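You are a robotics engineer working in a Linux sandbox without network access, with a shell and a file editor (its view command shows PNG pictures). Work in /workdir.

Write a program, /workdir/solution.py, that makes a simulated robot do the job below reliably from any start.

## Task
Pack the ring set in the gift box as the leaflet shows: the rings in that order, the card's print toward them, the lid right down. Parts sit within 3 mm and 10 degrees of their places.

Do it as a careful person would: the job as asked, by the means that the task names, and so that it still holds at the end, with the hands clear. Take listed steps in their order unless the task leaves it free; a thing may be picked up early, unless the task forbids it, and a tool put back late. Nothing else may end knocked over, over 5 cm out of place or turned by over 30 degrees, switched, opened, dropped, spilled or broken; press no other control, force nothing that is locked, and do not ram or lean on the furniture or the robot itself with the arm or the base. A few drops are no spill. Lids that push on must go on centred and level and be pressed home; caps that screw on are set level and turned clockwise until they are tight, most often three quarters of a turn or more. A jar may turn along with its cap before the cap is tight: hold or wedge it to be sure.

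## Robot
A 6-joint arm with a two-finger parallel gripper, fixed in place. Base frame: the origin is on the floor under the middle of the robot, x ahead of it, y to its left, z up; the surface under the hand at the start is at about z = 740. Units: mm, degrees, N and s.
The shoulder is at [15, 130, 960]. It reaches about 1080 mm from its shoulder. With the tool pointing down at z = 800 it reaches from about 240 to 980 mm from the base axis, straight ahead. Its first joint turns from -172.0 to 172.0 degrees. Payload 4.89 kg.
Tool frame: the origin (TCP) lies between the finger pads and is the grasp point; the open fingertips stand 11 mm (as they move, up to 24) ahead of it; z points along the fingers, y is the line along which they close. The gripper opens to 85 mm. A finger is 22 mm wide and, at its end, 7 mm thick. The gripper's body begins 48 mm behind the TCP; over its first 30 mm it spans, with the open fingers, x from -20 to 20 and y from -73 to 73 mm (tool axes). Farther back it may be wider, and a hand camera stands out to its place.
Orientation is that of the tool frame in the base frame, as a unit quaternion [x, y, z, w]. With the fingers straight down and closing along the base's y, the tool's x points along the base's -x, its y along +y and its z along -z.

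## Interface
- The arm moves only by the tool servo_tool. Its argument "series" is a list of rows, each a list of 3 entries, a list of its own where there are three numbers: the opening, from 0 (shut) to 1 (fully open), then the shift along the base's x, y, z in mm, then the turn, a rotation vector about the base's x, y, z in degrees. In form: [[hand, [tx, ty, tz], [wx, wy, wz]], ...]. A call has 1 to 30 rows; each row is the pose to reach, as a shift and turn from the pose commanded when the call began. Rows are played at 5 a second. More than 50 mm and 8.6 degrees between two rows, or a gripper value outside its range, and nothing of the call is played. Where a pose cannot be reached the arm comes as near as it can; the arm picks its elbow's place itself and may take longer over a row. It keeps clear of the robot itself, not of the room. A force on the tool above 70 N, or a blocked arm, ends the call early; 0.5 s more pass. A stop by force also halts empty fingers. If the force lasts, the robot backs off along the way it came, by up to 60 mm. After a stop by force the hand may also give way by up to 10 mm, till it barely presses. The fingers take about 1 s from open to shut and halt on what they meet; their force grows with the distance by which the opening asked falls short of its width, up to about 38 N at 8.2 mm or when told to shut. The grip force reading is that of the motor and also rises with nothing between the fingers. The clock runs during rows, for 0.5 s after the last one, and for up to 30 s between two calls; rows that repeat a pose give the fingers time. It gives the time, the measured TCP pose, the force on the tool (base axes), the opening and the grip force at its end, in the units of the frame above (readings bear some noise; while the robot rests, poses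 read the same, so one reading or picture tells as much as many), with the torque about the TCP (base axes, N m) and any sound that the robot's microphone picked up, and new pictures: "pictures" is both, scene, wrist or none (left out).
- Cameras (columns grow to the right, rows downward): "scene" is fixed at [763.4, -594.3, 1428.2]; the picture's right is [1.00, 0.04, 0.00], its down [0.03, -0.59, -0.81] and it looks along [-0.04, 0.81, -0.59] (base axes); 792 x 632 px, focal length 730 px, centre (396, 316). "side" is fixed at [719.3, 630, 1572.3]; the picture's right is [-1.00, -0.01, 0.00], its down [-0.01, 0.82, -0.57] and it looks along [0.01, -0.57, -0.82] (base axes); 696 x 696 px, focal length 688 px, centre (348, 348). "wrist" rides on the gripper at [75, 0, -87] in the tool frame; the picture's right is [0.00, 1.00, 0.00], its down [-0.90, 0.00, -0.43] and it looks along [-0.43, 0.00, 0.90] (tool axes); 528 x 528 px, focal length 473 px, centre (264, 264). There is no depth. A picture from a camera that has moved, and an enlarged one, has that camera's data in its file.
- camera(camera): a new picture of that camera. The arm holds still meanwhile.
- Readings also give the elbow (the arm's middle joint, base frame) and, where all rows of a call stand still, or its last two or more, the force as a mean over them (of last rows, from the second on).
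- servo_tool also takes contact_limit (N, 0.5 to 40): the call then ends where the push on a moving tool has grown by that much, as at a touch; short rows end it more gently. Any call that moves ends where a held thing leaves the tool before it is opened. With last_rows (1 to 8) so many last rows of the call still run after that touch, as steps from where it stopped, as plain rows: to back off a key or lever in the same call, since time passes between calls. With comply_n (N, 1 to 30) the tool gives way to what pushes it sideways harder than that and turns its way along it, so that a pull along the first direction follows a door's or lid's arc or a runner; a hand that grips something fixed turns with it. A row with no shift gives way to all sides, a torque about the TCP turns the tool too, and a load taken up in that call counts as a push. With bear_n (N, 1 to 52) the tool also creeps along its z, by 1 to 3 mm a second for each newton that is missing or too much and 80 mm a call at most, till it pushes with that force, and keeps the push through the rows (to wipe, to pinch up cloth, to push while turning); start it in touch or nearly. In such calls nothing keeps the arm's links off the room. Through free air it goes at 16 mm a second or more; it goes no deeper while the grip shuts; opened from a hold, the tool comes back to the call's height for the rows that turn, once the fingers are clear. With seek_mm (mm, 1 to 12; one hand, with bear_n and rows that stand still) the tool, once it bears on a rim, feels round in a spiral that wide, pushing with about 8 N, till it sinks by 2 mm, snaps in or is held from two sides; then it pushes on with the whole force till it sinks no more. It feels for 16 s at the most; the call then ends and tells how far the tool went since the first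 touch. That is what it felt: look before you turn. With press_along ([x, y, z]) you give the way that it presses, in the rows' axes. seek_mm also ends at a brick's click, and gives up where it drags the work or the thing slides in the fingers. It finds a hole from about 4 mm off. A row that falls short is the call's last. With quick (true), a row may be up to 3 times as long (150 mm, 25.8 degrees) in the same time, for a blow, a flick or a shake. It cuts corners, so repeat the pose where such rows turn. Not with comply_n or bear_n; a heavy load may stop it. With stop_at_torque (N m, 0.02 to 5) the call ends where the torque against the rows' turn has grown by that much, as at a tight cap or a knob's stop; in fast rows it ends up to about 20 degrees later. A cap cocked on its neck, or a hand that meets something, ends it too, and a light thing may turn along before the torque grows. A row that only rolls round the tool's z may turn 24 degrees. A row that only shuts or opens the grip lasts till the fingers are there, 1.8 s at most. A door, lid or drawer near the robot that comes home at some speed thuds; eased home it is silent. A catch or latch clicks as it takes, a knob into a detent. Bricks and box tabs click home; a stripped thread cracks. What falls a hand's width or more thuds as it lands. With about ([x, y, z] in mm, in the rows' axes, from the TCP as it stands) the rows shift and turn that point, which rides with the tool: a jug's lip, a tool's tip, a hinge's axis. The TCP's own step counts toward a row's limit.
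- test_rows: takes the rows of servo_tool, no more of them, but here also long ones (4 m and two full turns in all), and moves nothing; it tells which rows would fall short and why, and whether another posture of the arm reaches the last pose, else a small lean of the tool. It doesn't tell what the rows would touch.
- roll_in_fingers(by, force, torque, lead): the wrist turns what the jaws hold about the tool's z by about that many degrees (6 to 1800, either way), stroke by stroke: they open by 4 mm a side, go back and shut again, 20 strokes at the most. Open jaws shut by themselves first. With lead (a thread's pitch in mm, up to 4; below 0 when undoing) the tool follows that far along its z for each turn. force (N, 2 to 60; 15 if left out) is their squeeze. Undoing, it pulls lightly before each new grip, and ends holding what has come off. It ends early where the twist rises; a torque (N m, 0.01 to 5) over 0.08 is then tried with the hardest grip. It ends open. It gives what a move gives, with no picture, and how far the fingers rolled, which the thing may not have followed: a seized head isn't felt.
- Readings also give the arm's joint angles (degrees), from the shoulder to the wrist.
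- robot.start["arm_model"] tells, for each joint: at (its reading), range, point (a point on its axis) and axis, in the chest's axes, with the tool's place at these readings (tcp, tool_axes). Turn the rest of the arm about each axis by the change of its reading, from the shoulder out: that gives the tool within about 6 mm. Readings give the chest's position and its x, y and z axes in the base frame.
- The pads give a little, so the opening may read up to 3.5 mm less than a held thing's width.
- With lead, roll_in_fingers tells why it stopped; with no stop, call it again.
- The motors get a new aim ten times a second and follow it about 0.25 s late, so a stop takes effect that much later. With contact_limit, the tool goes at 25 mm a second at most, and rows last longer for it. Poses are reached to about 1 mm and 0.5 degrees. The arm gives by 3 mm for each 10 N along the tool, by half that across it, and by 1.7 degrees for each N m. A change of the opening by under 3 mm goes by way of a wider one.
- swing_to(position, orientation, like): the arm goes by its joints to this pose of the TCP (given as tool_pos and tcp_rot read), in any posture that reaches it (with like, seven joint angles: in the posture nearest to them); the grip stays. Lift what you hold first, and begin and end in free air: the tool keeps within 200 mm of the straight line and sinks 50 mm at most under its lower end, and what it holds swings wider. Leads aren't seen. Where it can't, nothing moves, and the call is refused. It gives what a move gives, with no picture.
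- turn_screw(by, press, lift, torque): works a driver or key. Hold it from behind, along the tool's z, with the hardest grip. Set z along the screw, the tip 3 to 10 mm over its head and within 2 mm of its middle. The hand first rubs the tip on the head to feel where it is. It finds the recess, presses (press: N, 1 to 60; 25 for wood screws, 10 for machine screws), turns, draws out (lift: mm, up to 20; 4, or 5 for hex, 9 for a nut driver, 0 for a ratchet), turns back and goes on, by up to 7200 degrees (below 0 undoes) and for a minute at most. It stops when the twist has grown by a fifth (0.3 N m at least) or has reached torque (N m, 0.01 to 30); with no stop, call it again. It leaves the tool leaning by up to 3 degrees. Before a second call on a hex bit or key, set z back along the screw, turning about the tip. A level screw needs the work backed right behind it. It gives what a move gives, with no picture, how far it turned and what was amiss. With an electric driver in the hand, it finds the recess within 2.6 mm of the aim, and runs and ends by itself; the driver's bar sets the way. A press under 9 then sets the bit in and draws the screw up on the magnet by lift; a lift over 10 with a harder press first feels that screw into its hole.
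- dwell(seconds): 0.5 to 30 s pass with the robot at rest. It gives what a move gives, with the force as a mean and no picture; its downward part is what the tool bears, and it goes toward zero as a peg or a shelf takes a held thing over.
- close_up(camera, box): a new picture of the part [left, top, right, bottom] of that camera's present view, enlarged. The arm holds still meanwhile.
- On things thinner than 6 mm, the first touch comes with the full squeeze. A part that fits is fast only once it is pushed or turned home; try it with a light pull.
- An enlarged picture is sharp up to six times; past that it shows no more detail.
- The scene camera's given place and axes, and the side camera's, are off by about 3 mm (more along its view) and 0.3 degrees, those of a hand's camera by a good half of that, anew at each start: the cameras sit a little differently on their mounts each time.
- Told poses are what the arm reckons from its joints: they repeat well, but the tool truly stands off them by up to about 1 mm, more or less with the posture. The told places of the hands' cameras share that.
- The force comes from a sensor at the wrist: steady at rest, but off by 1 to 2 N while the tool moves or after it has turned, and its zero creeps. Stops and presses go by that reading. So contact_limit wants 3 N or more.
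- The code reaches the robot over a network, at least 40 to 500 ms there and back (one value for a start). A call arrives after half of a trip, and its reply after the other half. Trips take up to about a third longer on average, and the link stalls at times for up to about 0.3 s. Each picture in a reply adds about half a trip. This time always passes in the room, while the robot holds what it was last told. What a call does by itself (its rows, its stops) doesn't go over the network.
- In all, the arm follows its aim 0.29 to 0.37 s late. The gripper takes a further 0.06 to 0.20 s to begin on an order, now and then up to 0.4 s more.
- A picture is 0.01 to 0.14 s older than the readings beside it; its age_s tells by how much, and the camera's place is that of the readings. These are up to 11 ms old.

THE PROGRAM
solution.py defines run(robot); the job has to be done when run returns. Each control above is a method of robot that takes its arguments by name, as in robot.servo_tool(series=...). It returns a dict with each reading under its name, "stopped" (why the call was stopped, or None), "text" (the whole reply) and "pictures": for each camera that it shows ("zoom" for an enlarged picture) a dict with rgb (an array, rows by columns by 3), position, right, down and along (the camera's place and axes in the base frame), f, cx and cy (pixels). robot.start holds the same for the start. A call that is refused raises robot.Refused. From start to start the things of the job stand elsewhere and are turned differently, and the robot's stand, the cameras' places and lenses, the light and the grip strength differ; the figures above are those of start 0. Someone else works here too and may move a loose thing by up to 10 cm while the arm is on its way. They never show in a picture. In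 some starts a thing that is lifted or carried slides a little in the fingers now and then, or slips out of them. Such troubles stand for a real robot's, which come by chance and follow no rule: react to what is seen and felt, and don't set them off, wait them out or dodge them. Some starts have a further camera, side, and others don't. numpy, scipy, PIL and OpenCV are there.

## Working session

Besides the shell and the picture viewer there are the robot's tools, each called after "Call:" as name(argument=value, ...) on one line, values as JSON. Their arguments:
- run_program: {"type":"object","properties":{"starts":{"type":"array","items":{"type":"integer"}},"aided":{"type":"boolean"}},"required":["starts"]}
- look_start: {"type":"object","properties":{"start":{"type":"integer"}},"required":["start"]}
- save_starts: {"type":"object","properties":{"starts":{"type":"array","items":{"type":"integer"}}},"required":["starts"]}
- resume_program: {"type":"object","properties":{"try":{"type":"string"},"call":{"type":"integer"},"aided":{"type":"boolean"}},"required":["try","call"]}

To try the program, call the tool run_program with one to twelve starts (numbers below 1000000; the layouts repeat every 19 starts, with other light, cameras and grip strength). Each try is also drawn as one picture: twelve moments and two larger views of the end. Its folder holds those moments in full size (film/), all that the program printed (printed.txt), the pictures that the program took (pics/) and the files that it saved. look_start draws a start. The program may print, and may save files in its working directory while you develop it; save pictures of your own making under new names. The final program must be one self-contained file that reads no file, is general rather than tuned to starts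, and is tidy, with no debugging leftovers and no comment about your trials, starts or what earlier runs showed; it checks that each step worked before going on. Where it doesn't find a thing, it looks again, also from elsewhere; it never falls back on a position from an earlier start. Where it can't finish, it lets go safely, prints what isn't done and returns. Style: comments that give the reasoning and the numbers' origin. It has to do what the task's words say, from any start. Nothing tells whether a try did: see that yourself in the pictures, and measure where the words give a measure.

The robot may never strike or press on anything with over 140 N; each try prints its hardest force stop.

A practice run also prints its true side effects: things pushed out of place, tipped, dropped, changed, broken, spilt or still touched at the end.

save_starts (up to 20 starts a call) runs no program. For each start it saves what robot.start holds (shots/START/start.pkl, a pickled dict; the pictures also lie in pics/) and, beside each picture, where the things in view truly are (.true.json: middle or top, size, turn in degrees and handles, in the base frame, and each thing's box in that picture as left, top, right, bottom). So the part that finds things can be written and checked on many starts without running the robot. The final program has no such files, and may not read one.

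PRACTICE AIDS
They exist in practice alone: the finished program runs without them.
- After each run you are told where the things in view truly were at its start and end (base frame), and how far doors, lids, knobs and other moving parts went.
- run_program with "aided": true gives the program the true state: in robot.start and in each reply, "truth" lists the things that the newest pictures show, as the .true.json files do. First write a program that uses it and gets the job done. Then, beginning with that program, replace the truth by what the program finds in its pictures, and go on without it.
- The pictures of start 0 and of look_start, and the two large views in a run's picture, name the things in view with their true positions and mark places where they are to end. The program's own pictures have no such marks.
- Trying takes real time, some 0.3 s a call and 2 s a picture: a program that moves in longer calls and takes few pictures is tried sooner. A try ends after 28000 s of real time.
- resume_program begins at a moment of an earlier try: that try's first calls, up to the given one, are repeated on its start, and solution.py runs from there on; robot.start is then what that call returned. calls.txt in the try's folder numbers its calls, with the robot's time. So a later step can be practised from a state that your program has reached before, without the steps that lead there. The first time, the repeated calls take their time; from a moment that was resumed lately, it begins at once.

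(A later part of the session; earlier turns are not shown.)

Call:
run_program(starts=[56,57,60,61,66,67,70,72,68,62], aided=true)

```text
start 56: the program ran to its end; ended at 1855 s after 732 calls; force stops 0; side effects: none; picture: runs/016_start56/film.png
truly, at the start (base frame, mm): ring pad middle [576.0, 166.0, 759.0], turned -114.0 degrees; green stone ring middle [684.0, -71.0, 766.0], turned 104.0 degrees; orange stone ring middle [520.0, 74.0, 766.0], turned 127.0 degrees; purple stone ring middle [615.0, -123.0, 754.0], turned -6.0 degrees; teal stone ring middle [559.0, 59.0, 766.0], turned 139.0 degrees; care card middle [786.0, -204.0, 771.0], turned -45.0 degrees; clear lid middle [965.0, -156.0, 769.0], turned -157.0 degrees; pink stone ring middle [591.0, -10.0, 772.0], turned -45.0 degrees; ring packing board middle [733.0, -59.0, 754.0], turned -45.0 degrees; blue gift box middle [761.0, -31.0, 760.0], turned -45.0 degrees; ring set leaflet middle [946.0, 169.0, 873.0], turned -36.0 degrees
truly, at the end (base frame, mm): ring pad middle [762.0, -31.0, 767.0], turned -45.0 degrees; green stone ring middle [729.0, -9.0, 781.0], turned 136.0 degrees; orange stone ring middle [748.0, -28.0, 781.0], turned 135.0 degrees; purple stone ring middle [766.0, -46.0, 781.0], turned -45.0 degrees; teal stone ring middle [783.0, -63.0, 781.0], turned 135.0 degrees; care card middle [764.0, -28.0, 788.0], turned -45.0 degrees; clear lid middle [965.0, -156.0, 769.0], turned -157.0 degrees; ring packing board middle [733.0, -59.0, 754.0], turned -45.0 degrees; pink stone ring middle [591.0, -10.0, 772.0], turned -45.0 degrees; blue gift box middle [761.0, -31.0, 760.0], turned -45.0 degrees; ring set leaflet middle [946.0, 169.0, 873.0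], turned -36.0 degrees
Trace DROP pad row 5 of 20
Trying again: injected drop.
Trace DROP card row 12 of 13
Trying again: injected drop.
Trying again: the fingers have no room at the card.
Trying again: the fingers have no room at the card.
Trying again: the fingers have no room at the card.
Trying again: the fingers have no room at the card.
Trying again: the fingers have no room at the card.
Trying again: the fingers have no room at the card.
Trying again: the fingers have no room at the card.
Trying again: the fingers have no room at the card.
Trying again: the fingers have no room at the card.
Trying again: the fingers have no room at the card.
Trying again: the card is no longer where it was.
Giving up: the card is not to be seen. Not packed: card, lid.

start 57: the program ran to its end; ended at 1151 s after 533 calls; force stops 0; side effects: none; picture: runs/016_start57/film.png
truly, at the start (base frame, mm): ring pad middle [663.0, 325.0, 763.0], turned -81.0 degrees; green stone ring middle [673.0, 59.0, 753.0], turned -134.0 degrees; orange stone ring middle [587.0, 220.0, 750.0], turned -40.0 degrees; purple stone ring middle [720.0, 178.0, 766.0], turned -86.0 degrees; teal stone ring middle [610.0, 149.0, 744.0], turned -40.0 degrees; care card middle [856.0, 8.0, 771.0], turned -45.0 degrees; clear lid middle [1015.0, -16.0, 768.0], turned 11.0 degrees; pink stone ring middle [662.0, 202.0, 772.0], turned -45.0 degrees; ring packing board middle [803.0, 153.0, 754.0], turned -45.0 degrees; blue gift box middle [832.0, 181.0, 760.0], turned -45.0 degrees
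truly, at the end (base frame, mm): ring pad middle [832.0, 181.0, 767.0], turned -45.0 degrees; green stone ring middle [800.0, 203.0, 781.0], turned 134.0 degrees; orange stone ring middle [818.0, 185.0, 781.0], turned -45.0 degrees; purple stone ring middle [836.0, 167.0, 781.0], turned -45.0 degrees; teal stone ring middle [854.0, 149.0, 781.0], turned -45.0 degrees; care card middle [843.0, 192.0, 783.0], turned -45.0 degrees; clear lid middle [1015.0, -16.0, 768.0], turned 11.0 degrees; blue gift box middle [832.0, 181.0, 760.0], turned -45.0 degrees; ring packing board middle [803.0, 153.0, 754.0], turned -45.0 degrees; ring set leaflet middle [988.0, 403.0, 873.0], turned -45.0 degrees; pink stone ring middle [662.0, 202.0, 772.0], turned -45.0 degrees
Trace DROP orange row 10 of 16
Trying again: injected drop.
Trace DROP card row 10 of 12
Trying again: injected drop.
Giving up: the card is not to be seen. Not packed: card, lid.

start 60: the program ran to its end; ended at 2043 s after 855 calls; force stops 0; side effects: none; picture: runs/016_start60/film.png
truly, at the start (base frame, mm): ring pad middle [699.0, 185.0, 763.0], turned 5.0 degrees; green stone ring middle [617.0, -7.0, 766.0], turned 148.0 degrees; orange stone ring middle [537.0, 75.0, 766.0], turned 116.0 degrees; purple stone ring middle [668.0, -97.0, 754.0], turned 165.0 degrees; teal stone ring middle [590.0, 16.0, 766.0], turned 11.0 degrees; care card middle [821.0, -169.0, 771.0], turned -45.0 degrees; clear lid middle [901.0, -59.0, 770.0], turned -141.0 degrees; pink stone ring middle [626.0, 25.0, 772.0], turned -45.0 degrees; ring packing board middle [768.0, -24.0, 754.0], turned -45.0 degrees; blue gift box middle [796.0, 4.0, 760.0], turned -45.0 degrees
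truly, at the end (base frame, mm): ring pad middle [797.0, 4.0, 767.0], turned -45.0 degrees; green stone ring middle [765.0, 26.0, 781.0], turned 136.0 degrees; orange stone ring middle [783.0, 8.0, 781.0], turned 135.0 degrees; purple stone ring middle [800.0, -10.0, 781.0], turned 135.0 degrees; teal stone ring middle [818.0, -28.0, 781.0], turned 135.0 degrees; care card middle [842.0, 32.0, 752.0], turned -45.0 degrees; clear lid middle [901.0, -59.0, 770.0], turned -141.0 degrees; blue gift box middle [796.0, 4.0, 760.0], turned -45.0 degrees; ring packing board middle [768.0, -24.0, 754.0], turned -45.0 degrees; pink stone ring middle [627.0, 25.0, 772.0], turned -45.0 degrees; ring set leaflet middle [1011.0, 195.0, 873.0], turned -56.0 degrees
Trying again: the pad is no longer where it was.
Trace DROP pad row 10 of 14
Trying again: injected drop.
Trace DROP teal row 8 of 14
Trying again: injected drop.
Trace DROP card row 9 of 12
Trying again: injected drop.
Trying again: the card is not in the fingers.
Trying again: the card is not in the fingers.
Trying again: the card is not in the fingers.
Trying again: the card is not in the fingers.
Trying again: the card is not in the fingers.
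Trying again: the card is not in the fingers.
Trying again: the card is not in the fingers.
Trying again: the card is not in the fingers.
Trying again: the card is not in the fingers.
Trying again: the card is not in the fingers.
Trying again: the card is not in the fingers.
Trying again: the card is not in the fingers.
Trying again: the card is not in the fingers.
Giving up: the card could not be put in its place. Not packed: card, lid.

start 61: the program ran to its end; ended at 1239 s after 545 calls; force stops 0; side effects: none; picture: runs/016_start61/film.png
truly, at the start (base frame, mm): ring pad middle [448.0, 215.0, 757.0], turned -22.0 degrees; green stone ring middle [687.0, 158.0, 766.0], turned -65.0 degrees; orange stone ring middle [581.0, 204.0, 766.0], turned 149.0 degrees; purple stone ring middle [637.0, 116.0, 766.0], turned -15.0 degrees; teal stone ring middle [549.0, 279.0, 754.0], turned 120.0 degrees; care card middle [786.0, -63.0, 771.0], turned -45.0 degrees; clear lid middle [878.0, -6.0, 770.0], turned -45.0 degrees; pink stone ring middle [591.0, 132.0, 772.0], turned -45.0 degrees; ring packing board middle [733.0, 82.0, 754.0], turned -45.0 degrees; blue gift box middle [761.0, 110.0, 760.0], turned -45.0 degrees
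truly, at the end (base frame, mm): ring pad middle [761.0, 111.0, 767.0], turned -45.0 degrees; green stone ring middle [729.0, 133.0, 781.0], turned -46.0 degrees; orange stone ring middle [747.0, 115.0, 781.0], turned 134.0 degrees; purple stone ring middle [765.0, 97.0, 781.0], turned -45.0 degrees; teal stone ring middle [783.0, 78.0, 781.0], turned 135.0 degrees; care card middle [796.0, 106.0, 778.0], turned -44.0 degrees; clear lid middle [878.0, -6.0, 770.0], turned -45.0 degrees; pink stone ring middle [591.0, 132.0, 772.0], turned -45.0 degrees; ring packing board middle [733.0, 82.0, 754.0], turned -45.0 degrees; blue gift box middle [761.0, 110.0, 760.0], turned -45.0 degrees; ring set leaflet middle [945.0, 283.0, 873.0], turned -41.0 degrees
Trace DROP purple row 9 of 10
Trying again: injected drop.
Trace DROP card row 8 of 12
Trying again: injected drop.
Giving up: the card is not to be seen. Not packed: card, lid.

start 66: the program ran to its end; ended at 2193 s after 953 calls; force stops 0; side effects: none; picture: runs/016_start66/film.png
truly, at the start (base frame, mm): ring pad middle [654.0, 238.0, 762.0], turned -144.0 degrees; green stone ring middle [486.0, 30.0, 754.0], turned -140.0 degrees; orange stone ring middle [403.0, 162.0, 744.0], turned 49.0 degrees; purple stone ring middle [532.0, 78.0, 766.0], turned -134.0 degrees; teal stone ring middle [525.0, 201.0, 766.0], turned -60.0 degrees; care card middle [715.0, -63.0, 771.0], turned -45.0 degrees; clear lid middle [849.0, -41.0, 770.0], turned 75.0 degrees; pink stone ring middle [520.0, 132.0, 772.0], turned -45.0 degrees
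truly, at the end (base frame, mm): ring pad middle [690.0, 110.0, 767.0], turned -45.0 degrees; green stone ring middle [658.0, 133.0, 781.0], turned -47.0 degrees; orange stone ring middle [676.0, 114.0, 781.0], turned -45.0 degrees; purple stone ring middle [694.0, 96.0, 781.0], turned -45.0 degrees; teal stone ring middle [711.0, 79.0, 781.0], turned -46.0 degrees; care card middle [734.0, 142.0, 752.0], turned -43.0 degrees; clear lid middle [849.0, -41.0, 770.0], turned 75.0 degrees; blue gift box middle [690.0, 110.0, 760.0], turned -45.0 degrees; ring packing board middle [662.0, 82.0, 754.0], turned -45.0 degrees; ring set leaflet middle [897.0, 278.0, 873.0], turned -48.0 degrees; pink stone ring middle [521.0, 132.0, 772.0], turned -45.0 degrees
Trace DROP pad row 12 of 20
Trying again: injected drop.
Trace DROP card row 8 of 12
Trying again: injected drop.
Trying again: the card is not in the fingers.
Trying again: the card is not in the fingers.
Trying again: the card is not in the fingers.
Trying again: the card is not in the fingers.
Trying again: the card is not in the fingers.
Trying again: the card is not in the fingers.
Trying again: the card is not in the fingers.
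Trying again: the card is not in the fingers.
Trying again: the card is not in the fingers.
Trying again: the card is not in the fingers.
Trying again: the card is not in the fingers.
Trying again: the card is not in the fingers.
Trying again: the card is not in the fingers.
Giving up: the card could not be put in its place. Not packed: card, lid.

start 67: the program ran to its end; ended at 1580 s after 736 calls; force stops 0; side effects: none; picture: runs/016_start67/film.png
truly, at the start (base frame, mm): ring pad middle [708.0, 228.0, 763.0], turned -52.0 degrees; green stone ring middle [660.0, 22.0, 766.0], turned -77.0 degrees; orange stone ring middle [673.0, 107.0, 766.0], turned 68.0 degrees; purple stone ring middle [756.0, -12.0, 766.0], turned 77.0 degrees; teal stone ring middle [641.0, 144.0, 766.0], turned 117.0 degrees; care card middle [856.0, -134.0, 771.0], turned -45.0 degrees; clear lid middle [1037.0, -71.0, 768.0], turned 157.0 degrees; pink stone ring middle [662.0, 61.0, 772.0], turned -45.0 degrees; ring packing board middle [803.0, 11.0, 754.0], turned -45.0 degrees
truly, at the end (base frame, mm): ring pad middle [832.0, 39.0, 767.0], turned -45.0 degrees; green stone ring middle [800.0, 61.0, 781.0], turned -45.0 degrees; orange stone ring middle [818.0, 43.0, 781.0], turned 135.0 degrees; purple stone ring middle [836.0, 26.0, 781.0], turned 135.0 degrees; teal stone ring middle [854.0, 7.0, 781.0], turned 135.0 degrees; care card middle [844.0, 51.0, 783.0], turned -45.0 degrees; clear lid middle [713.0, 131.0, 809.0], turned -45.0 degrees; pink stone ring middle [662.0, 61.0, 772.0], turned -45.0 degrees; blue gift box middle [832.0, 40.0, 760.0], turned -45.0 degrees; ring packing board middle [803.0, 11.0, 754.0], turned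 -45.0 degrees; ring set leaflet middle [1049.0, 192.0, 873.0], turned -42.0 degrees
Trace DROP card row 10 of 12
Trying again: injected drop.
Trace DROP lid row 19 of 20
Trying again: injected drop.
Trying again: the lid does not show in the fingers.
Giving up: the card could not be put in its place. Not packed: card, lid.

start 70: the program ran to its end; ended at 1968 s after 902 calls; force stops 0; side effects: none; picture: runs/016_start70/film.png
truly, at the start (base frame, mm): ring pad middle [672.0, 303.0, 761.0], turned 83.0 degrees; green stone ring middle [654.0, 49.0, 766.0], turned -172.0 degrees; orange stone ring middle [537.0, 141.0, 766.0], turned -172.0 degrees; purple stone ring middle [541.0, 42.0, 754.0], turned 58.0 degrees; teal stone ring middle [571.0, 209.0, 766.0], turned -169.0 degrees; care card middle [786.0, -63.0, 771.0], turned -45.0 degrees; clear lid middle [904.0, -5.0, 770.0], turned -50.0 degrees; pink stone ring middle [591.0, 132.0, 772.0], turned -45.0 degrees
truly, at the end (base frame, mm): ring pad middle [761.0, 111.0, 767.0], turned -45.0 degrees; green stone ring middle [729.0, 133.0, 781.0], turned -45.0 degrees; orange stone ring middle [748.0, 115.0, 781.0], turned 135.0 degrees; purple stone ring middle [766.0, 97.0, 781.0], turned 135.0 degrees; teal stone ring middle [783.0, 80.0, 781.0], turned 135.0 degrees; care card middle [806.0, 136.0, 752.0], turned -45.0 degrees; clear lid middle [730.0, 81.0, 782.0], turned -47.0 degrees; pink stone ring middle [591.0, 131.0, 772.0], turned -45.0 degrees; blue gift box middle [761.0, 110.0, 760.0], turned -45.0 degrees; ring packing board middle [733.0, 82.0, 754.0], turned -45.0 degrees; ring set leaflet middle [954.0, 294.0, 873.0], turned -45.0 degrees
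Trace DROP pad row 15 of 20
Trying again: injected drop.
Trace DROP purple row 10 of 17
Trying again: injected drop.
Trace DROP card row 9 of 12
Trying again: injected drop.
Trying again: the card is not in the fingers.
Trying again: the card is not in the fingers.
Trying again: the card is not in the fingers.
Trying again: the card is not in the fingers.
Trying again: the card is not in the fingers.
Trying again: the card is not in the fingers.
Trying again: the card is not in the fingers.
Trying again: the card is not in the fingers.
Trying again: the card is not in the fingers.
Trying again: the card is not in the fingers.
Trying again: the card is not in the fingers.
Trying again: the card is not in the fingers.
Trace DROP lid row 7 of 16
Trying again: injected drop.
Giving up: the card could not be put in its place. Not packed: card, lid.

start 72: the program ran to its end; ended at 410 s after 208 calls; force stops 0; side effects: none; picture: runs/016_start72/film.png
truly, at the start (base frame, mm): ring pad middle [626.0, 249.0, 763.0], turned 153.0 degrees; green stone ring middle [596.0, 87.0, 766.0], turned -87.0 degrees; orange stone ring middle [449.0, 204.0, 754.0], turned 179.0 degrees; purple stone ring middle [553.0, -18.0, 744.0], turned -180.0 degrees; teal stone ring middle [486.0, 128.0, 766.0], turned -9.0 degrees; care card middle [750.0, -98.0, 771.0], turned -45.0 degrees; clear lid middle [807.0, -29.0, 770.0], turned 80.0 degrees; pink stone ring middle [556.0, 96.0, 772.0], turned -45.0 degrees; ring packing board middle [697.0, 47.0, 754.0], turned -45.0 degrees; blue gift box middle [725.0, 75.0, 760.0], turned -45.0 degrees; ring set leaflet middle [890.0, 221.0, 873.0], turned -43.0 degrees
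truly, at the end (base frame, mm): ring pad middle [626.0, 249.0, 763.0], turned 153.0 degrees; green stone ring middle [596.0, 87.0, 766.0], turned -87.0 degrees; orange stone ring middle [449.0, 204.0, 754.0], turned 179.0 degrees; purple stone ring middle [553.0, -18.0, 744.0], turned -180.0 degrees; teal stone ring middle [486.0, 128.0, 766.0], turned -9.0 degrees; care card middle [750.0, -98.0, 771.0], turned -45.0 degrees; clear lid middle [807.0, -29.0, 770.0], turned 80.0 degrees; ring packing board middle [697.0, 47.0, 754.0], turned -45.0 degrees; blue gift box middle [725.0, 75.0, 760.0], turned -45.0 degrees
Giving up: the pad is not to be seen. Not packed: pad, green ring, orange ring, purple ring, teal ring, card, lid.

start 68: the program ran to its end; ended at 1225 s after 531 calls; force stops 0; side effects: none; picture: runs/016_start68/film.png
truly, at the start (base frame, mm): ring pad middle [650.0, 269.0, 763.0], turned 77.0 degrees; green stone ring middle [556.0, 53.0, 754.0], turned -9.0 degrees; orange stone ring middle [547.0, 238.0, 744.0], turned -63.0 degrees; purple stone ring middle [618.0, 58.0, 766.0], turned 175.0 degrees; teal stone ring middle [569.0, 108.0, 766.0], turned 148.0 degrees; care card middle [821.0, -98.0, 771.0], turned -45.0 degrees; clear lid middle [918.0, 10.0, 770.0], turned 140.0 degrees
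truly, at the end (base frame, mm): ring pad middle [797.0, 75.0, 767.0], turned -46.0 degrees; green stone ring middle [766.0, 97.0, 781.0], turned -46.0 degrees; orange stone ring middle [784.0, 79.0, 781.0], turned 134.0 degrees; purple stone ring middle [801.0, 61.0, 781.0], turned 134.0 degrees; teal stone ring middle [819.0, 42.0, 781.0], turned 134.0 degrees; care card middle [829.0, 68.0, 778.0], turned -41.0 degrees; clear lid middle [918.0, 10.0, 770.0], turned 140.0 degrees; ring packing board middle [768.0, 47.0, 754.0], turned -45.0 degrees; blue gift box middle [797.0, 75.0, 760.0], turned -46.0 degrees; pink stone ring middle [627.0, 96.0, 772.0], turned -45.0 degrees
Trace DROP orange row 8 of 20
Trying again: injected drop.
Trace DROP purple row 6 of 12
Trying again: injected drop.
Trace DROP card row 8 of 12
Trying again: injected drop.
Giving up: the card is not to be seen. Not packed: card, lid.

start 62: the program ran to its end; ended at 1102 s after 495 calls; force stops 0; side effects: none; picture: runs/016_start62/film.png
truly, at the start (base frame, mm): ring pad middle [742.0, 326.0, 758.0], turned 153.0 degrees; green stone ring middle [689.0, 174.0, 766.0], turned 86.0 degrees; orange stone ring middle [621.0, 236.0, 766.0], turned 177.0 degrees; purple stone ring middle [665.0, 51.0, 754.0], turned 102.0 degrees; teal stone ring middle [535.0, 115.0, 744.0], turned -18.0 degrees; care card middle [821.0, -28.0, 771.0], turned -45.0 degrees; clear lid middle [999.0, 39.0, 769.0], turned 51.0 degrees; pink stone ring middle [626.0, 167.0, 772.0], turned -45.0 degrees; ring packing board middle [768.0, 117.0, 754.0], turned -45.0 degrees
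truly, at the end (base frame, mm): ring pad middle [796.0, 145.0, 767.0], turned -45.0 degrees; green stone ring middle [764.0, 167.0, 781.0], turned 135.0 degrees; orange stone ring middle [782.0, 149.0, 781.0], turned 135.0 degrees; purple stone ring middle [800.0, 132.0, 781.0], turned 135.0 degrees; teal stone ring middle [818.0, 114.0, 781.0], turned -45.0 degrees; care card middle [808.0, 156.0, 783.0], turned -44.0 degrees; clear lid middle [1000.0, 39.0, 769.0], turned 51.0 degrees; blue gift box middle [796.0, 145.0, 760.0], turned -45.0 degrees; ring packing board middle [768.0, 117.0, 754.0], turned -45.0 degrees; pink stone ring middle [626.0, 167.0, 772.0], turned -45.0 degrees; ring set leaflet middle [989.0, 358.0, 873.0], turned -52.0 degrees
Trace DROP pad row 11 of 20
Trying again: injected drop.
Trace DROP card row 12 of 13
Trying again: injected drop.
Giving up: the card is not to be seen. Not packed: card, lid.
```

```bash
cd /workdir/dev; ls; wc src/*; cat src/10_head.py src/20_vision.py
```

```text
base0.py
build.py
cal.pkl
ds.py
e1.py
e2.py
e3.py
e4.py
e_tmp.py
ed.py
fake.py
h1.py
l1.py
l2.py
lib.py
m_fing.py
m_pad.py
m_rest.py
m_ring.py
meas.py
mont.py
p1.py
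p2.py
pic.py
show.sh
src
src_v1
st.py
t1.py
t2.py
t3.py
t_cal.py
t_col.py
t_find.py
things.pkl
x_collect.py
x_debug.py
x_drop.py
x_fine.py
  154   778  5249 src/10_head.py
  299  2012 14743 src/20_vision.py
  284  1922 13864 src/30_find.py
  195  1251  9768 src/40_arm.py
  276  1669 14385 src/50_world.py
  515  3315 25599 src/60_job.py
 1723 10947 83608 total
"""Pack the ring set in the gift box as the leaflet shows.

The leaflet's steps are followed in order: pad into the box, rings into the pad, card
behind them, lid on. Every fit has only about half a millimetre of play, so each part
is measured by fitting its outline to enlarged pictures, once where it lies and again
in the fingers, and is lowered by feel. A ring that does not stand is stood up first.

Units are mm, degrees and N. A pose is a 4 x 4 matrix, in the base frame unless said.
"""
import contextlib
import copy
import functools
import itertools

import cv2
import numpy as np
from scipy.spatial.transform import Rotation

# ---------------------------------------------------------------- sizes of the parts
# Measured in enlarged pictures. Each part's frame lies in its middle, with x along its
# length and z up; y points from the ring slots to the card slot and on to the leaflet.
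BOX = np.array([114, 55, 16.0])
BOX_FLOOR = 4.0
PAD = np.array([107, 48, 22.0])
RING_SLOT, RING_SLOT_Y, RING_PITCH, RING_SLOT_DEPTH = (22.1, 4.9), -7.0, 25.5, 11.0
CARD_SLOT, CARD_SLOT_Y, CARD_SLOT_DEPTH = (62.0, 2.1), 16.0, 11.0
CARD = np.array([60, 1.1, 32.0])
LID = np.array([114, 55, 37.0])
# A ring's frame lies in the middle of its band, y along the finger hole, z to the stone.
# Band and stone are superellipses, given by half sizes and exponent.
BAND, BAND_POWER, BAND_HALF_WIDTH, BAND_WIRE = 10.4, 4.65, 1.8, 0.8
STONE, STONE_POWER, STONE_Z = np.array([7.68, 5.75, 3.45]), 2.7, 13.55
# The board's frame lies in the middle of its top; rack and card holder are part of it.
TABLE_Z = 740.0
BOARD = np.array([500, 200, 12.0])
BOARD_Z = TABLE_Z + BOARD[2]
MAT = (494, 194, .2)
RACK, RACK_AT = np.array([176, 24, 15.0]), (-135, -65, 7.5)
HOLDER, HOLDER_AT = np.array([72, 20, 12.0]), (140, -65, 6)
HOLDER_SLOT_DEPTH = 9.0
LEAFLET, LEAFLET_SLOPE = (420, 297), 63  # an A3 sheet that leans back
# Each stone's range of hue in degrees and its least saturation and brightness, all
# with the board's grey mat taken for white. Wood and gold have hues of 30 to 45.
STONE_COLOURS = {"green": (85, 145, .25, .35), "orange": (5, 25, .58, .75),
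                 "purple": (245, 310, .22, .4), "teal": (155, 198, .27, .6),
                 "pink": (315, 359, .11, 1.1)}

X, Y, Z = np.eye(3)


class Trouble(Exception):
    """A step did not work and may be tried again; the text says what was seen or felt."""


class Stuck(Exception):
    """The job cannot be finished."""


def title(name):
    return f"{name} ring" if name in STONE_COLOURS else name


# -------------------------------------------------------------------------- geometry
def unit(v):
    v = np.asarray(v, float)
    return v / (np.linalg.norm(v, axis=-1, keepdims=True) + 1e-12)


def pose(axes=None, origin=(0, 0, 0)):
    T = np.eye(4)
    if axes is not None:
        T[:3, :3] = axes
    T[:3, 3] = origin
    return T


def shift(x, y, z):
    return pose(None, (x, y, z))


def spin(axis, degrees):
    return pose(cv2.Rodrigues(unit(axis) * np.radians(degrees))[0])


def inv(T):
    return pose(T[:3, :3].T, -T[:3, :3].T @ T[:3, 3])


def apply(T, points):
    return np.asarray(points, float) @ T[:3, :3].T + T[:3, 3]


def nudged(T, step):
    """T shifted by step[:3] and turned about its own origin by the vector step[3:]."""
    return pose(cv2.Rodrigues(np.radians(step[3:]))[0] @ T[:3, :3], T[:3, 3] + step[:3])


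def step_between(A, B):
    """The step with which nudged() takes A to B."""
    turn = Rotation.from_matrix(B[:3, :3] @ A[:3, :3].T).as_rotvec(degrees=True)
    return np.r_[B[:3, 3] - A[:3, 3], turn]


def gap(A, B):
    """Distance and angle between two poses."""
    step = step_between(A, B)
    return np.linalg.norm(step[:3]), np.linalg.norm(step[3:])


def heading(direction):
    return np.degrees(np.arctan2(direction[1], direction[0]))


def tilt(T):
    return np.degrees(np.arccos(np.clip(T[2, 2], -1, 1)))


def level(T):
    return shift(*T[:3, 3]) @ spin(Z, heading(T[:3, 0]))


def turned_like(T, other):
    """T or T turned end for end, whichever is nearer to the other pose."""
    return min((T, T @ spin(Z, 180)), key=lambda A: gap(A, other)[1])


def corners(size):
    return np.array(list(itertools.product((-.5, .5), repeat=3))) * size


def block_distance(points, block):
    """Distance of points from a block (pose, size); below zero inside it."""
    T, size = block
    over = np.abs((points - T[:3, 3]) @ T[:3, :3]) - np.asarray(size) / 2
    return np.linalg.norm(np.maximum(over, 0), axis=1) + np.minimum(over.max(1), 0)


def hidden(points, eye, blocks):
    """Which of the points have one of the blocks between them and the eye."""
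    result = np.zeros(len(points), bool)
    far = np.linalg.norm(eye - points, axis=1) - 15  # short of the camera's own housing
    for T, size in blocks:
        start = (points - T[:3, 3]) @ T[:3, :3]
        way = unit(eye - points) @ T[:3, :3] + 1e-9
        a, b = (np.asarray(size) / 2 - start) / way, (-np.asarray(size) / 2 - start) / way
        enter, leave = np.minimum(a, b).max(1), np.maximum(a, b).min(1)
        result |= (leave > enter) & (leave > .8) & (enter < far)
    return result


def placed(T, blocks):
    return [(T @ local, size) for local, size in blocks]


# -------------------------------------------------------------------------- pictures
class View:
    """A picture, the pose of its camera, and the blocks known to stand in the way."""

    def __init__(self, picture, mount_error):
        axes = np.stack([picture[k] for k in ("right", "down", "along")], 1)
        self.told = pose(Rotation.from_matrix(axes).as_matrix(), picture["position"])
        self.camera = self.told @ mount_error
        self.f = picture["f"]
        self.centre = np.array([picture["cx"], picture["cy"]]) - .5
        self.rgb = np.asarray(picture["rgb"], np.uint8)
        self.size = np.array(self.rgb.shape[1::-1])
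        self.blocks = []
        # Colour counts for more than brightness, since shadows change only the latter.
        lab = cv2.cvtColor(np.float32(self.rgb) / 255, cv2.COLOR_RGB2Lab)
        self.lab = cv2.GaussianBlur(lab * np.float32([1, 1.5, 1.5]), (0, 0), .7)

    @property
    def eye(self):
        return self.camera[:3, 3]

    def depth(self, points):
        return np.maximum((points - self.eye) @ self.camera[:3, 2], 1)

    def project(self, points):
        sideways = (points - self.eye) @ self.camera[:3, :2]
        return self.centre + self.f * sideways / self.depth(points)[..., None]

    def shows(self, points, margin=3):
        pixels = self.project(points)
        return ((pixels > margin) & (pixels < self.size - 1 - margin)).all(-1)

    def rays(self, pixels):
        sideways = (np.asarray(pixels, float) - self.centre) / self.f
        return unit(sideways @ self.camera[:3, :2].T + self.camera[:3, 2])

    def at_height(self, pixels, z):
        rays = self.rays(pixels)
        return self.eye + rays * (z - self.eye[2]) / np.minimum(rays[..., 2:], -1e-3)

    def flattened(self, image, plane, size, cell):
        """The image as it lies on a plane: columns along its x, rows along its y."""
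        corner = inv(self.camera) @ plane @ shift(-size[0] / 2, -size[1] / 2, 0)
        lens = np.array([[self.f, 0, self.centre[0]], [0, self.f, self.centre[1]], [0, 0, 1]])
        return cv2.warpPerspective(image, lens @ (corner[:3, [0, 1, 3]] * [cell, cell, 1]),
                                   (int(size[0] / cell), int(size[1] / cell)),
                                   flags=cv2.INTER_LINEAR | cv2.WARP_INVERSE_MAP)

    def hsv(self, grey):
        """Hue, saturation and brightness, on a scale where the colour grey is white 1."""
        smooth = cv2.GaussianBlur(np.float32(self.rgb / grey), (0, 0), .8)
        return cv2.split(cv2.cvtColor(smooth, cv2.COLOR_RGB2HSV))


def crossing(eyes, rays):
    """The point nearest to all the rays, and its largest distance from one of them."""
    across = [np.eye(3) - np.outer(r, r) for r in rays]
    point = np.linalg.lstsq(sum(across), sum(a @ e for a, e in zip(across, eyes)), rcond=None)[0]
    return point, max(np.linalg.norm(a @ (point - e)) for a, e in zip(across, eyes))


# -------------------------------------------------------------------------- outlines
# An outline is a function of the eye's place in a part's frame. It gives points on the
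# part's edges, the edges' directions, and directions to the side that looks plain.
def joined(*pieces):
    return tuple(np.concatenate(column) for column in zip(*pieces))


def line(start, end, outward, spacing=4.0):
    start, end = np.asarray(start, float), np.asarray(end, float)
    count = max(2, int(np.linalg.norm(end - start) / spacing))
    along = np.linspace(0, 1, count + 2)[1:-1, None]
    return (start + along * (end - start), np.tile(unit(end - start), (count, 1)),
            np.tile(unit(outward), (count, 1)))


def block_outline(size, rounding=0.0, spacing=4.0):
    """The silhouette of a block whose edges are rounded by that radius."""
    half = np.asarray(size) / 2

    def outline(eye):
        lines = []
        for k, a, b in itertools.product(range(3), (-1, 1), (-1, 1)):
            along, first, second = np.roll(np.eye(3), -k, 0) * [[1], [a], [b]]
            middle = (first + second) * (half - rounding)
            sight = unit(eye - middle)
            if (sight @ first > 0) != (sight @ second > 0):
                outward = unit(first * abs(sight @ second) + second * abs(sight @ first))
                middle = middle + outward * rounding
                lines.append(line(middle - along * half, middle + along * half, outward, spacing))
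        return joined(*lines)
    return outline


def slot_rim(x, y, size):
    middle, a, b = np.array([x, y, PAD[2] / 2]), X * size[0] / 2, Y * size[1] / 2
    return joined(*(line(middle + out - along, middle + out + along, out)
                    for out, along in ((a, b), (-a, b), (b, a), (-b, a))))


PAD_SLOTS = joined(slot_rim(0, CARD_SLOT_Y, CARD_SLOT),
                   *(slot_rim((k - 1.5) * RING_PITCH, RING_SLOT_Y, RING_SLOT) for k in range(4)))
box_outline = block_outline(BOX, 1.2)
pad_body_outline = block_outline(PAD, .3)
holder_outline = block_outline(HOLDER, 0.0, 2.0)
lid_outline = block_outline(LID, 1.0, 3.0)
card_outline = block_outline(CARD, 0.0, 1.5)


def slots_outline(eye):
    """The slots' rims, if the pad's top is seen at more than 10 degrees."""
    in_sight = unit(eye - Z * PAD[2] / 2)[2] > .17
    return tuple(column[:len(column) * in_sight] for column in PAD_SLOTS)


def pad_outline(eye):
    return joined(pad_body_outline(eye), slots_outline(eye))


def board_outline(eye):
    """The board is wood on wood; its grey mat, the rack and the holder show far better."""
    pieces = []
    for size, at in ((MAT, np.zeros(3)), (RACK, RACK_AT), (HOLDER, HOLDER_AT)):
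        points, along, outward = block_outline(size, 0, 6)(eye - at)
        pieces.append((points + at, along, outward))
    return joined(*pieces)


def band_curve(count):
    """Points round the outside of a ring's band, with their normals."""
    angle = (np.arange(count) + .5) * 2 * np.pi / count
    circle = np.stack([np.cos(angle), 0 * angle, np.sin(angle)], 1)
    points = BAND * circle / np.linalg.norm(circle, BAND_POWER, axis=1, keepdims=True)
    # The wire is wound as a helix that advances 0.9 mm a turn.
    points[:, 1] = -.9 * np.arctan2(circle[:, 0], -circle[:, 2]) / (2 * np.pi)
    return points, unit(np.sign(circle) * np.abs(circle) ** (BAND_POWER - 1))


def stone_surface(normals):
    """The points of the stone at which it has these normals."""
    dual = STONE_POWER / (STONE_POWER - 1)
    scaled = np.abs(normals * STONE)
    scaled /= np.linalg.norm(scaled, dual, axis=-1, keepdims=True)
    return STONE * np.sign(normals) * scaled ** (dual - 1) + Z * STONE_Z


def ring_outline(eye):
    """The band's outer and inner silhouette and the stone's, where they stand free."""
    points, normals = band_curve(64)
    along = np.cross(normals, Y)
    rim = np.outer(np.sign(((eye - points) * normals).sum(1)) * np.sign(eye[1]), Y)
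    sight = unit(eye - Z * STONE_Z)
    across = unit(np.cross(sight, [.3, .5, .1]))
    around = unit(points[::2, ::2]) @ np.stack([across, np.cross(sight, across)])
    points, along, outward = joined(
        (points - rim * BAND_HALF_WIDTH, along, normals - rim),
        (points + rim * BAND_HALF_WIDTH - normals * BAND_WIRE, along, rim - normals),
        (stone_surface(around), np.cross(around, sight), around))
    # Follow the line of sight just outside each point; drop those where it meets the ring.
    sights = unit(eye - points)
    aside = unit(np.cross(sights, along))
    aside *= np.sign((aside * outward).sum(1))[:, None]
    trail = (points + .6 * aside)[:, None] + sights[:, None] * np.arange(-24, 24, .7)[:, None]
    x, y, z = np.float32(trail).transpose(2, 0, 1)
    radius = (np.abs(x) ** BAND_POWER + np.abs(z) ** BAND_POWER) ** (1 / BAND_POWER)
    in_band = (np.abs(y) < BAND_HALF_WIDTH) & (radius < BAND) & (radius > BAND - BAND_WIRE)
    in_setting = ((x / 8.8) ** 2 + (y / 6.6) ** 2 < 1) & (np.abs(z - 11.4) < 1.3)
    in_stone = (np.abs(np.float32((trail - Z * STONE_Z) / STONE)) ** STONE_POWER).sum(2) < 1
    free = ~(in_band | in_setting | in_stone).any(1)
    return points[free], along[free], outward[free]


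# ------------------------------------------------------------------ fitting outlines
FREE = (20, 20, 20, 20, 20, 20)
# How far edges are looked for, step by step, from a rough guess and from a close one.
NARROWING, CLOSE = (7, 6, 5, 4, 3, 2, 1.5, 1, .7), (2, 1.5, 1, .7, .5)


def find_edges(view, outline, T, reach):
    """Look across an outline, up to reach mm to each side, for edges in the picture.

    Gives the outline's visible points, the directions across it, how far along them
    the edge lies, and how clearly it shows (0 to 1). An edge counts as clear when the
    picture is plain just outside it, which tells a silhouette from grooves and glints.
    """
    points, along, outward = outline(apply(inv(T), view.eye))
    points, along, outward = apply(T, points), along @ T[:3, :3].T, outward @ T[:3, :3].T
    across = np.cross(unit(view.eye - points), along)
    seen = (view.shows(points, 6) & (np.linalg.norm(across, axis=1) > .25)
            & ~hidden(points, view.eye, view.blocks))
    if not seen.any():
        return np.zeros((0, 3)), np.zeros((0, 3)), np.zeros(0), np.zeros(0)
    points, along, outward, across = points[seen], along[seen], outward[seen], unit(across[seen])
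    across *= np.sign((across * outward).sum(1))[:, None]
    pixels = view.project(points)
    tangent = unit(view.project(points + .1 * along) - pixels)
    normal = tangent[:, ::-1] * [1, -1]
    scale = 10 * ((view.project(points + .1 * across) - pixels) * normal).sum(1)
    normal, scale = normal * np.sign(scale)[:, None], np.abs(scale)

    half = int(max(2, reach * np.median(scale)))
    plain = int(np.clip(.9 * np.median(scale), 3, 8))
    steps = np.arange(-half - 2, half + plain + 6.0)
    grid = pixels[:, None] + normal[:, None] * steps[:, None]
    profile = np.mean([cv2.remap(view.lab, np.float32(grid + k * tangent[:, None]), None,
                                 cv2.INTER_LINEAR, borderMode=cv2.BORDER_REPLICATE)
                       for k in np.linspace(-4.5, 4.5, 7)], 0)
    slope = np.linalg.norm(profile[:, 2:] - profile[:, :-2], axis=2)
    n = 2 * half + 1
    before, here, after = slope[:, :n], slope[:, 1:n + 1], slope[:, 2:n + 2]
    outside = np.max([slope[:, k:k + n] for k in range(5, 5 + plain)], 0)
    # 0.7 is about twice the slope that the cameras' grain gives on a plain surface.
    clear = here / (here + 2 * outside + .7) * (here >= before) * (here >= after)
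    best = np.arange(len(points)), (clear * np.exp(-.2 * (steps[2:n + 2] / half) ** 2)).argmax(1)
    a, b, c = before[best], here[best], after[best]
    found = best[1] - half + np.clip(.5 * (a - c) / (a - 2 * b + c - 1e-6), -.5, .5)
    return points, across, found / scale, np.clip((clear[best] - .35) / .25, 0, 1)


def tolerance(view, T):
    """How far an edge may lie off a right fit: the arm's repeatability, or most of a pixel."""
    return max(.25, .7 * view.depth(T[:3, 3]) / view.f)


def agreement(outline, T, views, least=.15, slack=False):
    """The share of the visible outline that lies on edges of the pictures.

    If less than the share `least` of it is visible, the lack counts against it. With
    slack it may shift in each picture by the 1 mm that the arm's postures differ.
    """
    shares, whole = [], 0
    for view in views:
        seen = fit(outline, T, [view], (1, .7), (.3, .3, .3, .01, .01, .01)) if slack else T
        limit = 1.6 * tolerance(view, seen)
        _, _, off, clear = find_edges(view, outline, seen, limit)
        shares.extend(clear * np.exp(-.5 * (off / limit) ** 2))
        whole += len(outline(apply(inv(seen), view.eye))[0])
    return sum(shares) / max(len(shares), least * whole, 1)


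def edge_equations(view, outline, T, reach):
    """Weighted linear equations for a step of the part and for one of the camera."""
    points, across, off, clear = find_edges(view, outline, T, reach)
    spread = max(tolerance(view, T), reach / 3)
    weight = np.sqrt(clear) / (1 + (off / (1.5 * spread)) ** 2) / (2 * spread)
    part = np.c_[across, np.radians(np.cross(points - T[:3, 3], across))]
    axes = view.camera[:3, :3]
    camera = -np.c_[across @ axes, np.radians(np.cross(points - view.eye, across)) @ axes]
    return part * weight[:, None], camera * weight[:, None], off * weight


def fit(outline, guess, views, reaches, freedom=FREE, frame=None):
    """The pose near the guess at which the outline lies on the pictures' edges.

    The search narrows through reaches. freedom says how far the guess may be off, along
    and about the axes of frame (or its own), and holds what the pictures do not tell.
    """
    T, frame = guess, guess if frame is None else frame
    lever = np.eye(6)
    lever[:3, 3:] = np.radians(np.cross(np.eye(3), (frame - guess)[:3, 3])).T
    hold = np.kron(np.eye(2), frame[:3, :3].T) @ lever / np.array(freedom)[:, None]
    for reach in reaches:
        A, _, b = joined(*(edge_equations(view, outline, T, reach) for view in views))
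        step = np.linalg.lstsq(np.r_[A, hold], np.r_[b, hold @ step_between(T, guess)], rcond=None)
        T = nudged(T, step[0])
    return T


def best_fit(outline, guesses, views, reaches, freedom=FREE, frame=None, least=.15):
    """Fit from each guess; gives the best agreement and its pose."""
    fits = [fit(outline, guess, views, reaches, freedom, frame) for guess in guesses]
    return max(((agreement(outline, T, views, least), T) for T in fits),
               key=lambda rated: rated[0], default=(0, None))


def fit_mount(views, known, outline=None, T=None):
    """Find how a camera sits off its told place, and put its views right.

    known lists (view, outline, pose) of things whose pose is certain. A further thing,
    seen in all the views, may be given with a rough pose that is fitted along.
    """
    error = inv(views[0].told) @ views[0].camera
    # The mounts are told to be off by about 3 mm and 0.3 degrees.
    hold = np.diag(1 / np.array([20] * 6 + [3, 3, 5, .3, .3, .3]))
    for reach in (6, 5, 4, 3, 2, 1.5, 1, .7, .7):
        rows = [edge_equations(view, outline, T, reach) for view in views if outline]
        for sighting in known:
            part, camera, off = edge_equations(*sighting, reach)
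            rows.append((0 * part, camera, off))
        part, camera, off = joined(*rows)
        back = hold @ np.r_[np.zeros(6), step_between(error, pose())]
        step = np.linalg.lstsq(np.r_[np.c_[part, camera], hold], np.r_[off, back], rcond=None)[0]
        error = error @ nudged(pose(), step[6:])
        T = nudged(T, step[:6]) if outline else None
        for view in views:
            view.camera = view.told @ error
    return error, T
```

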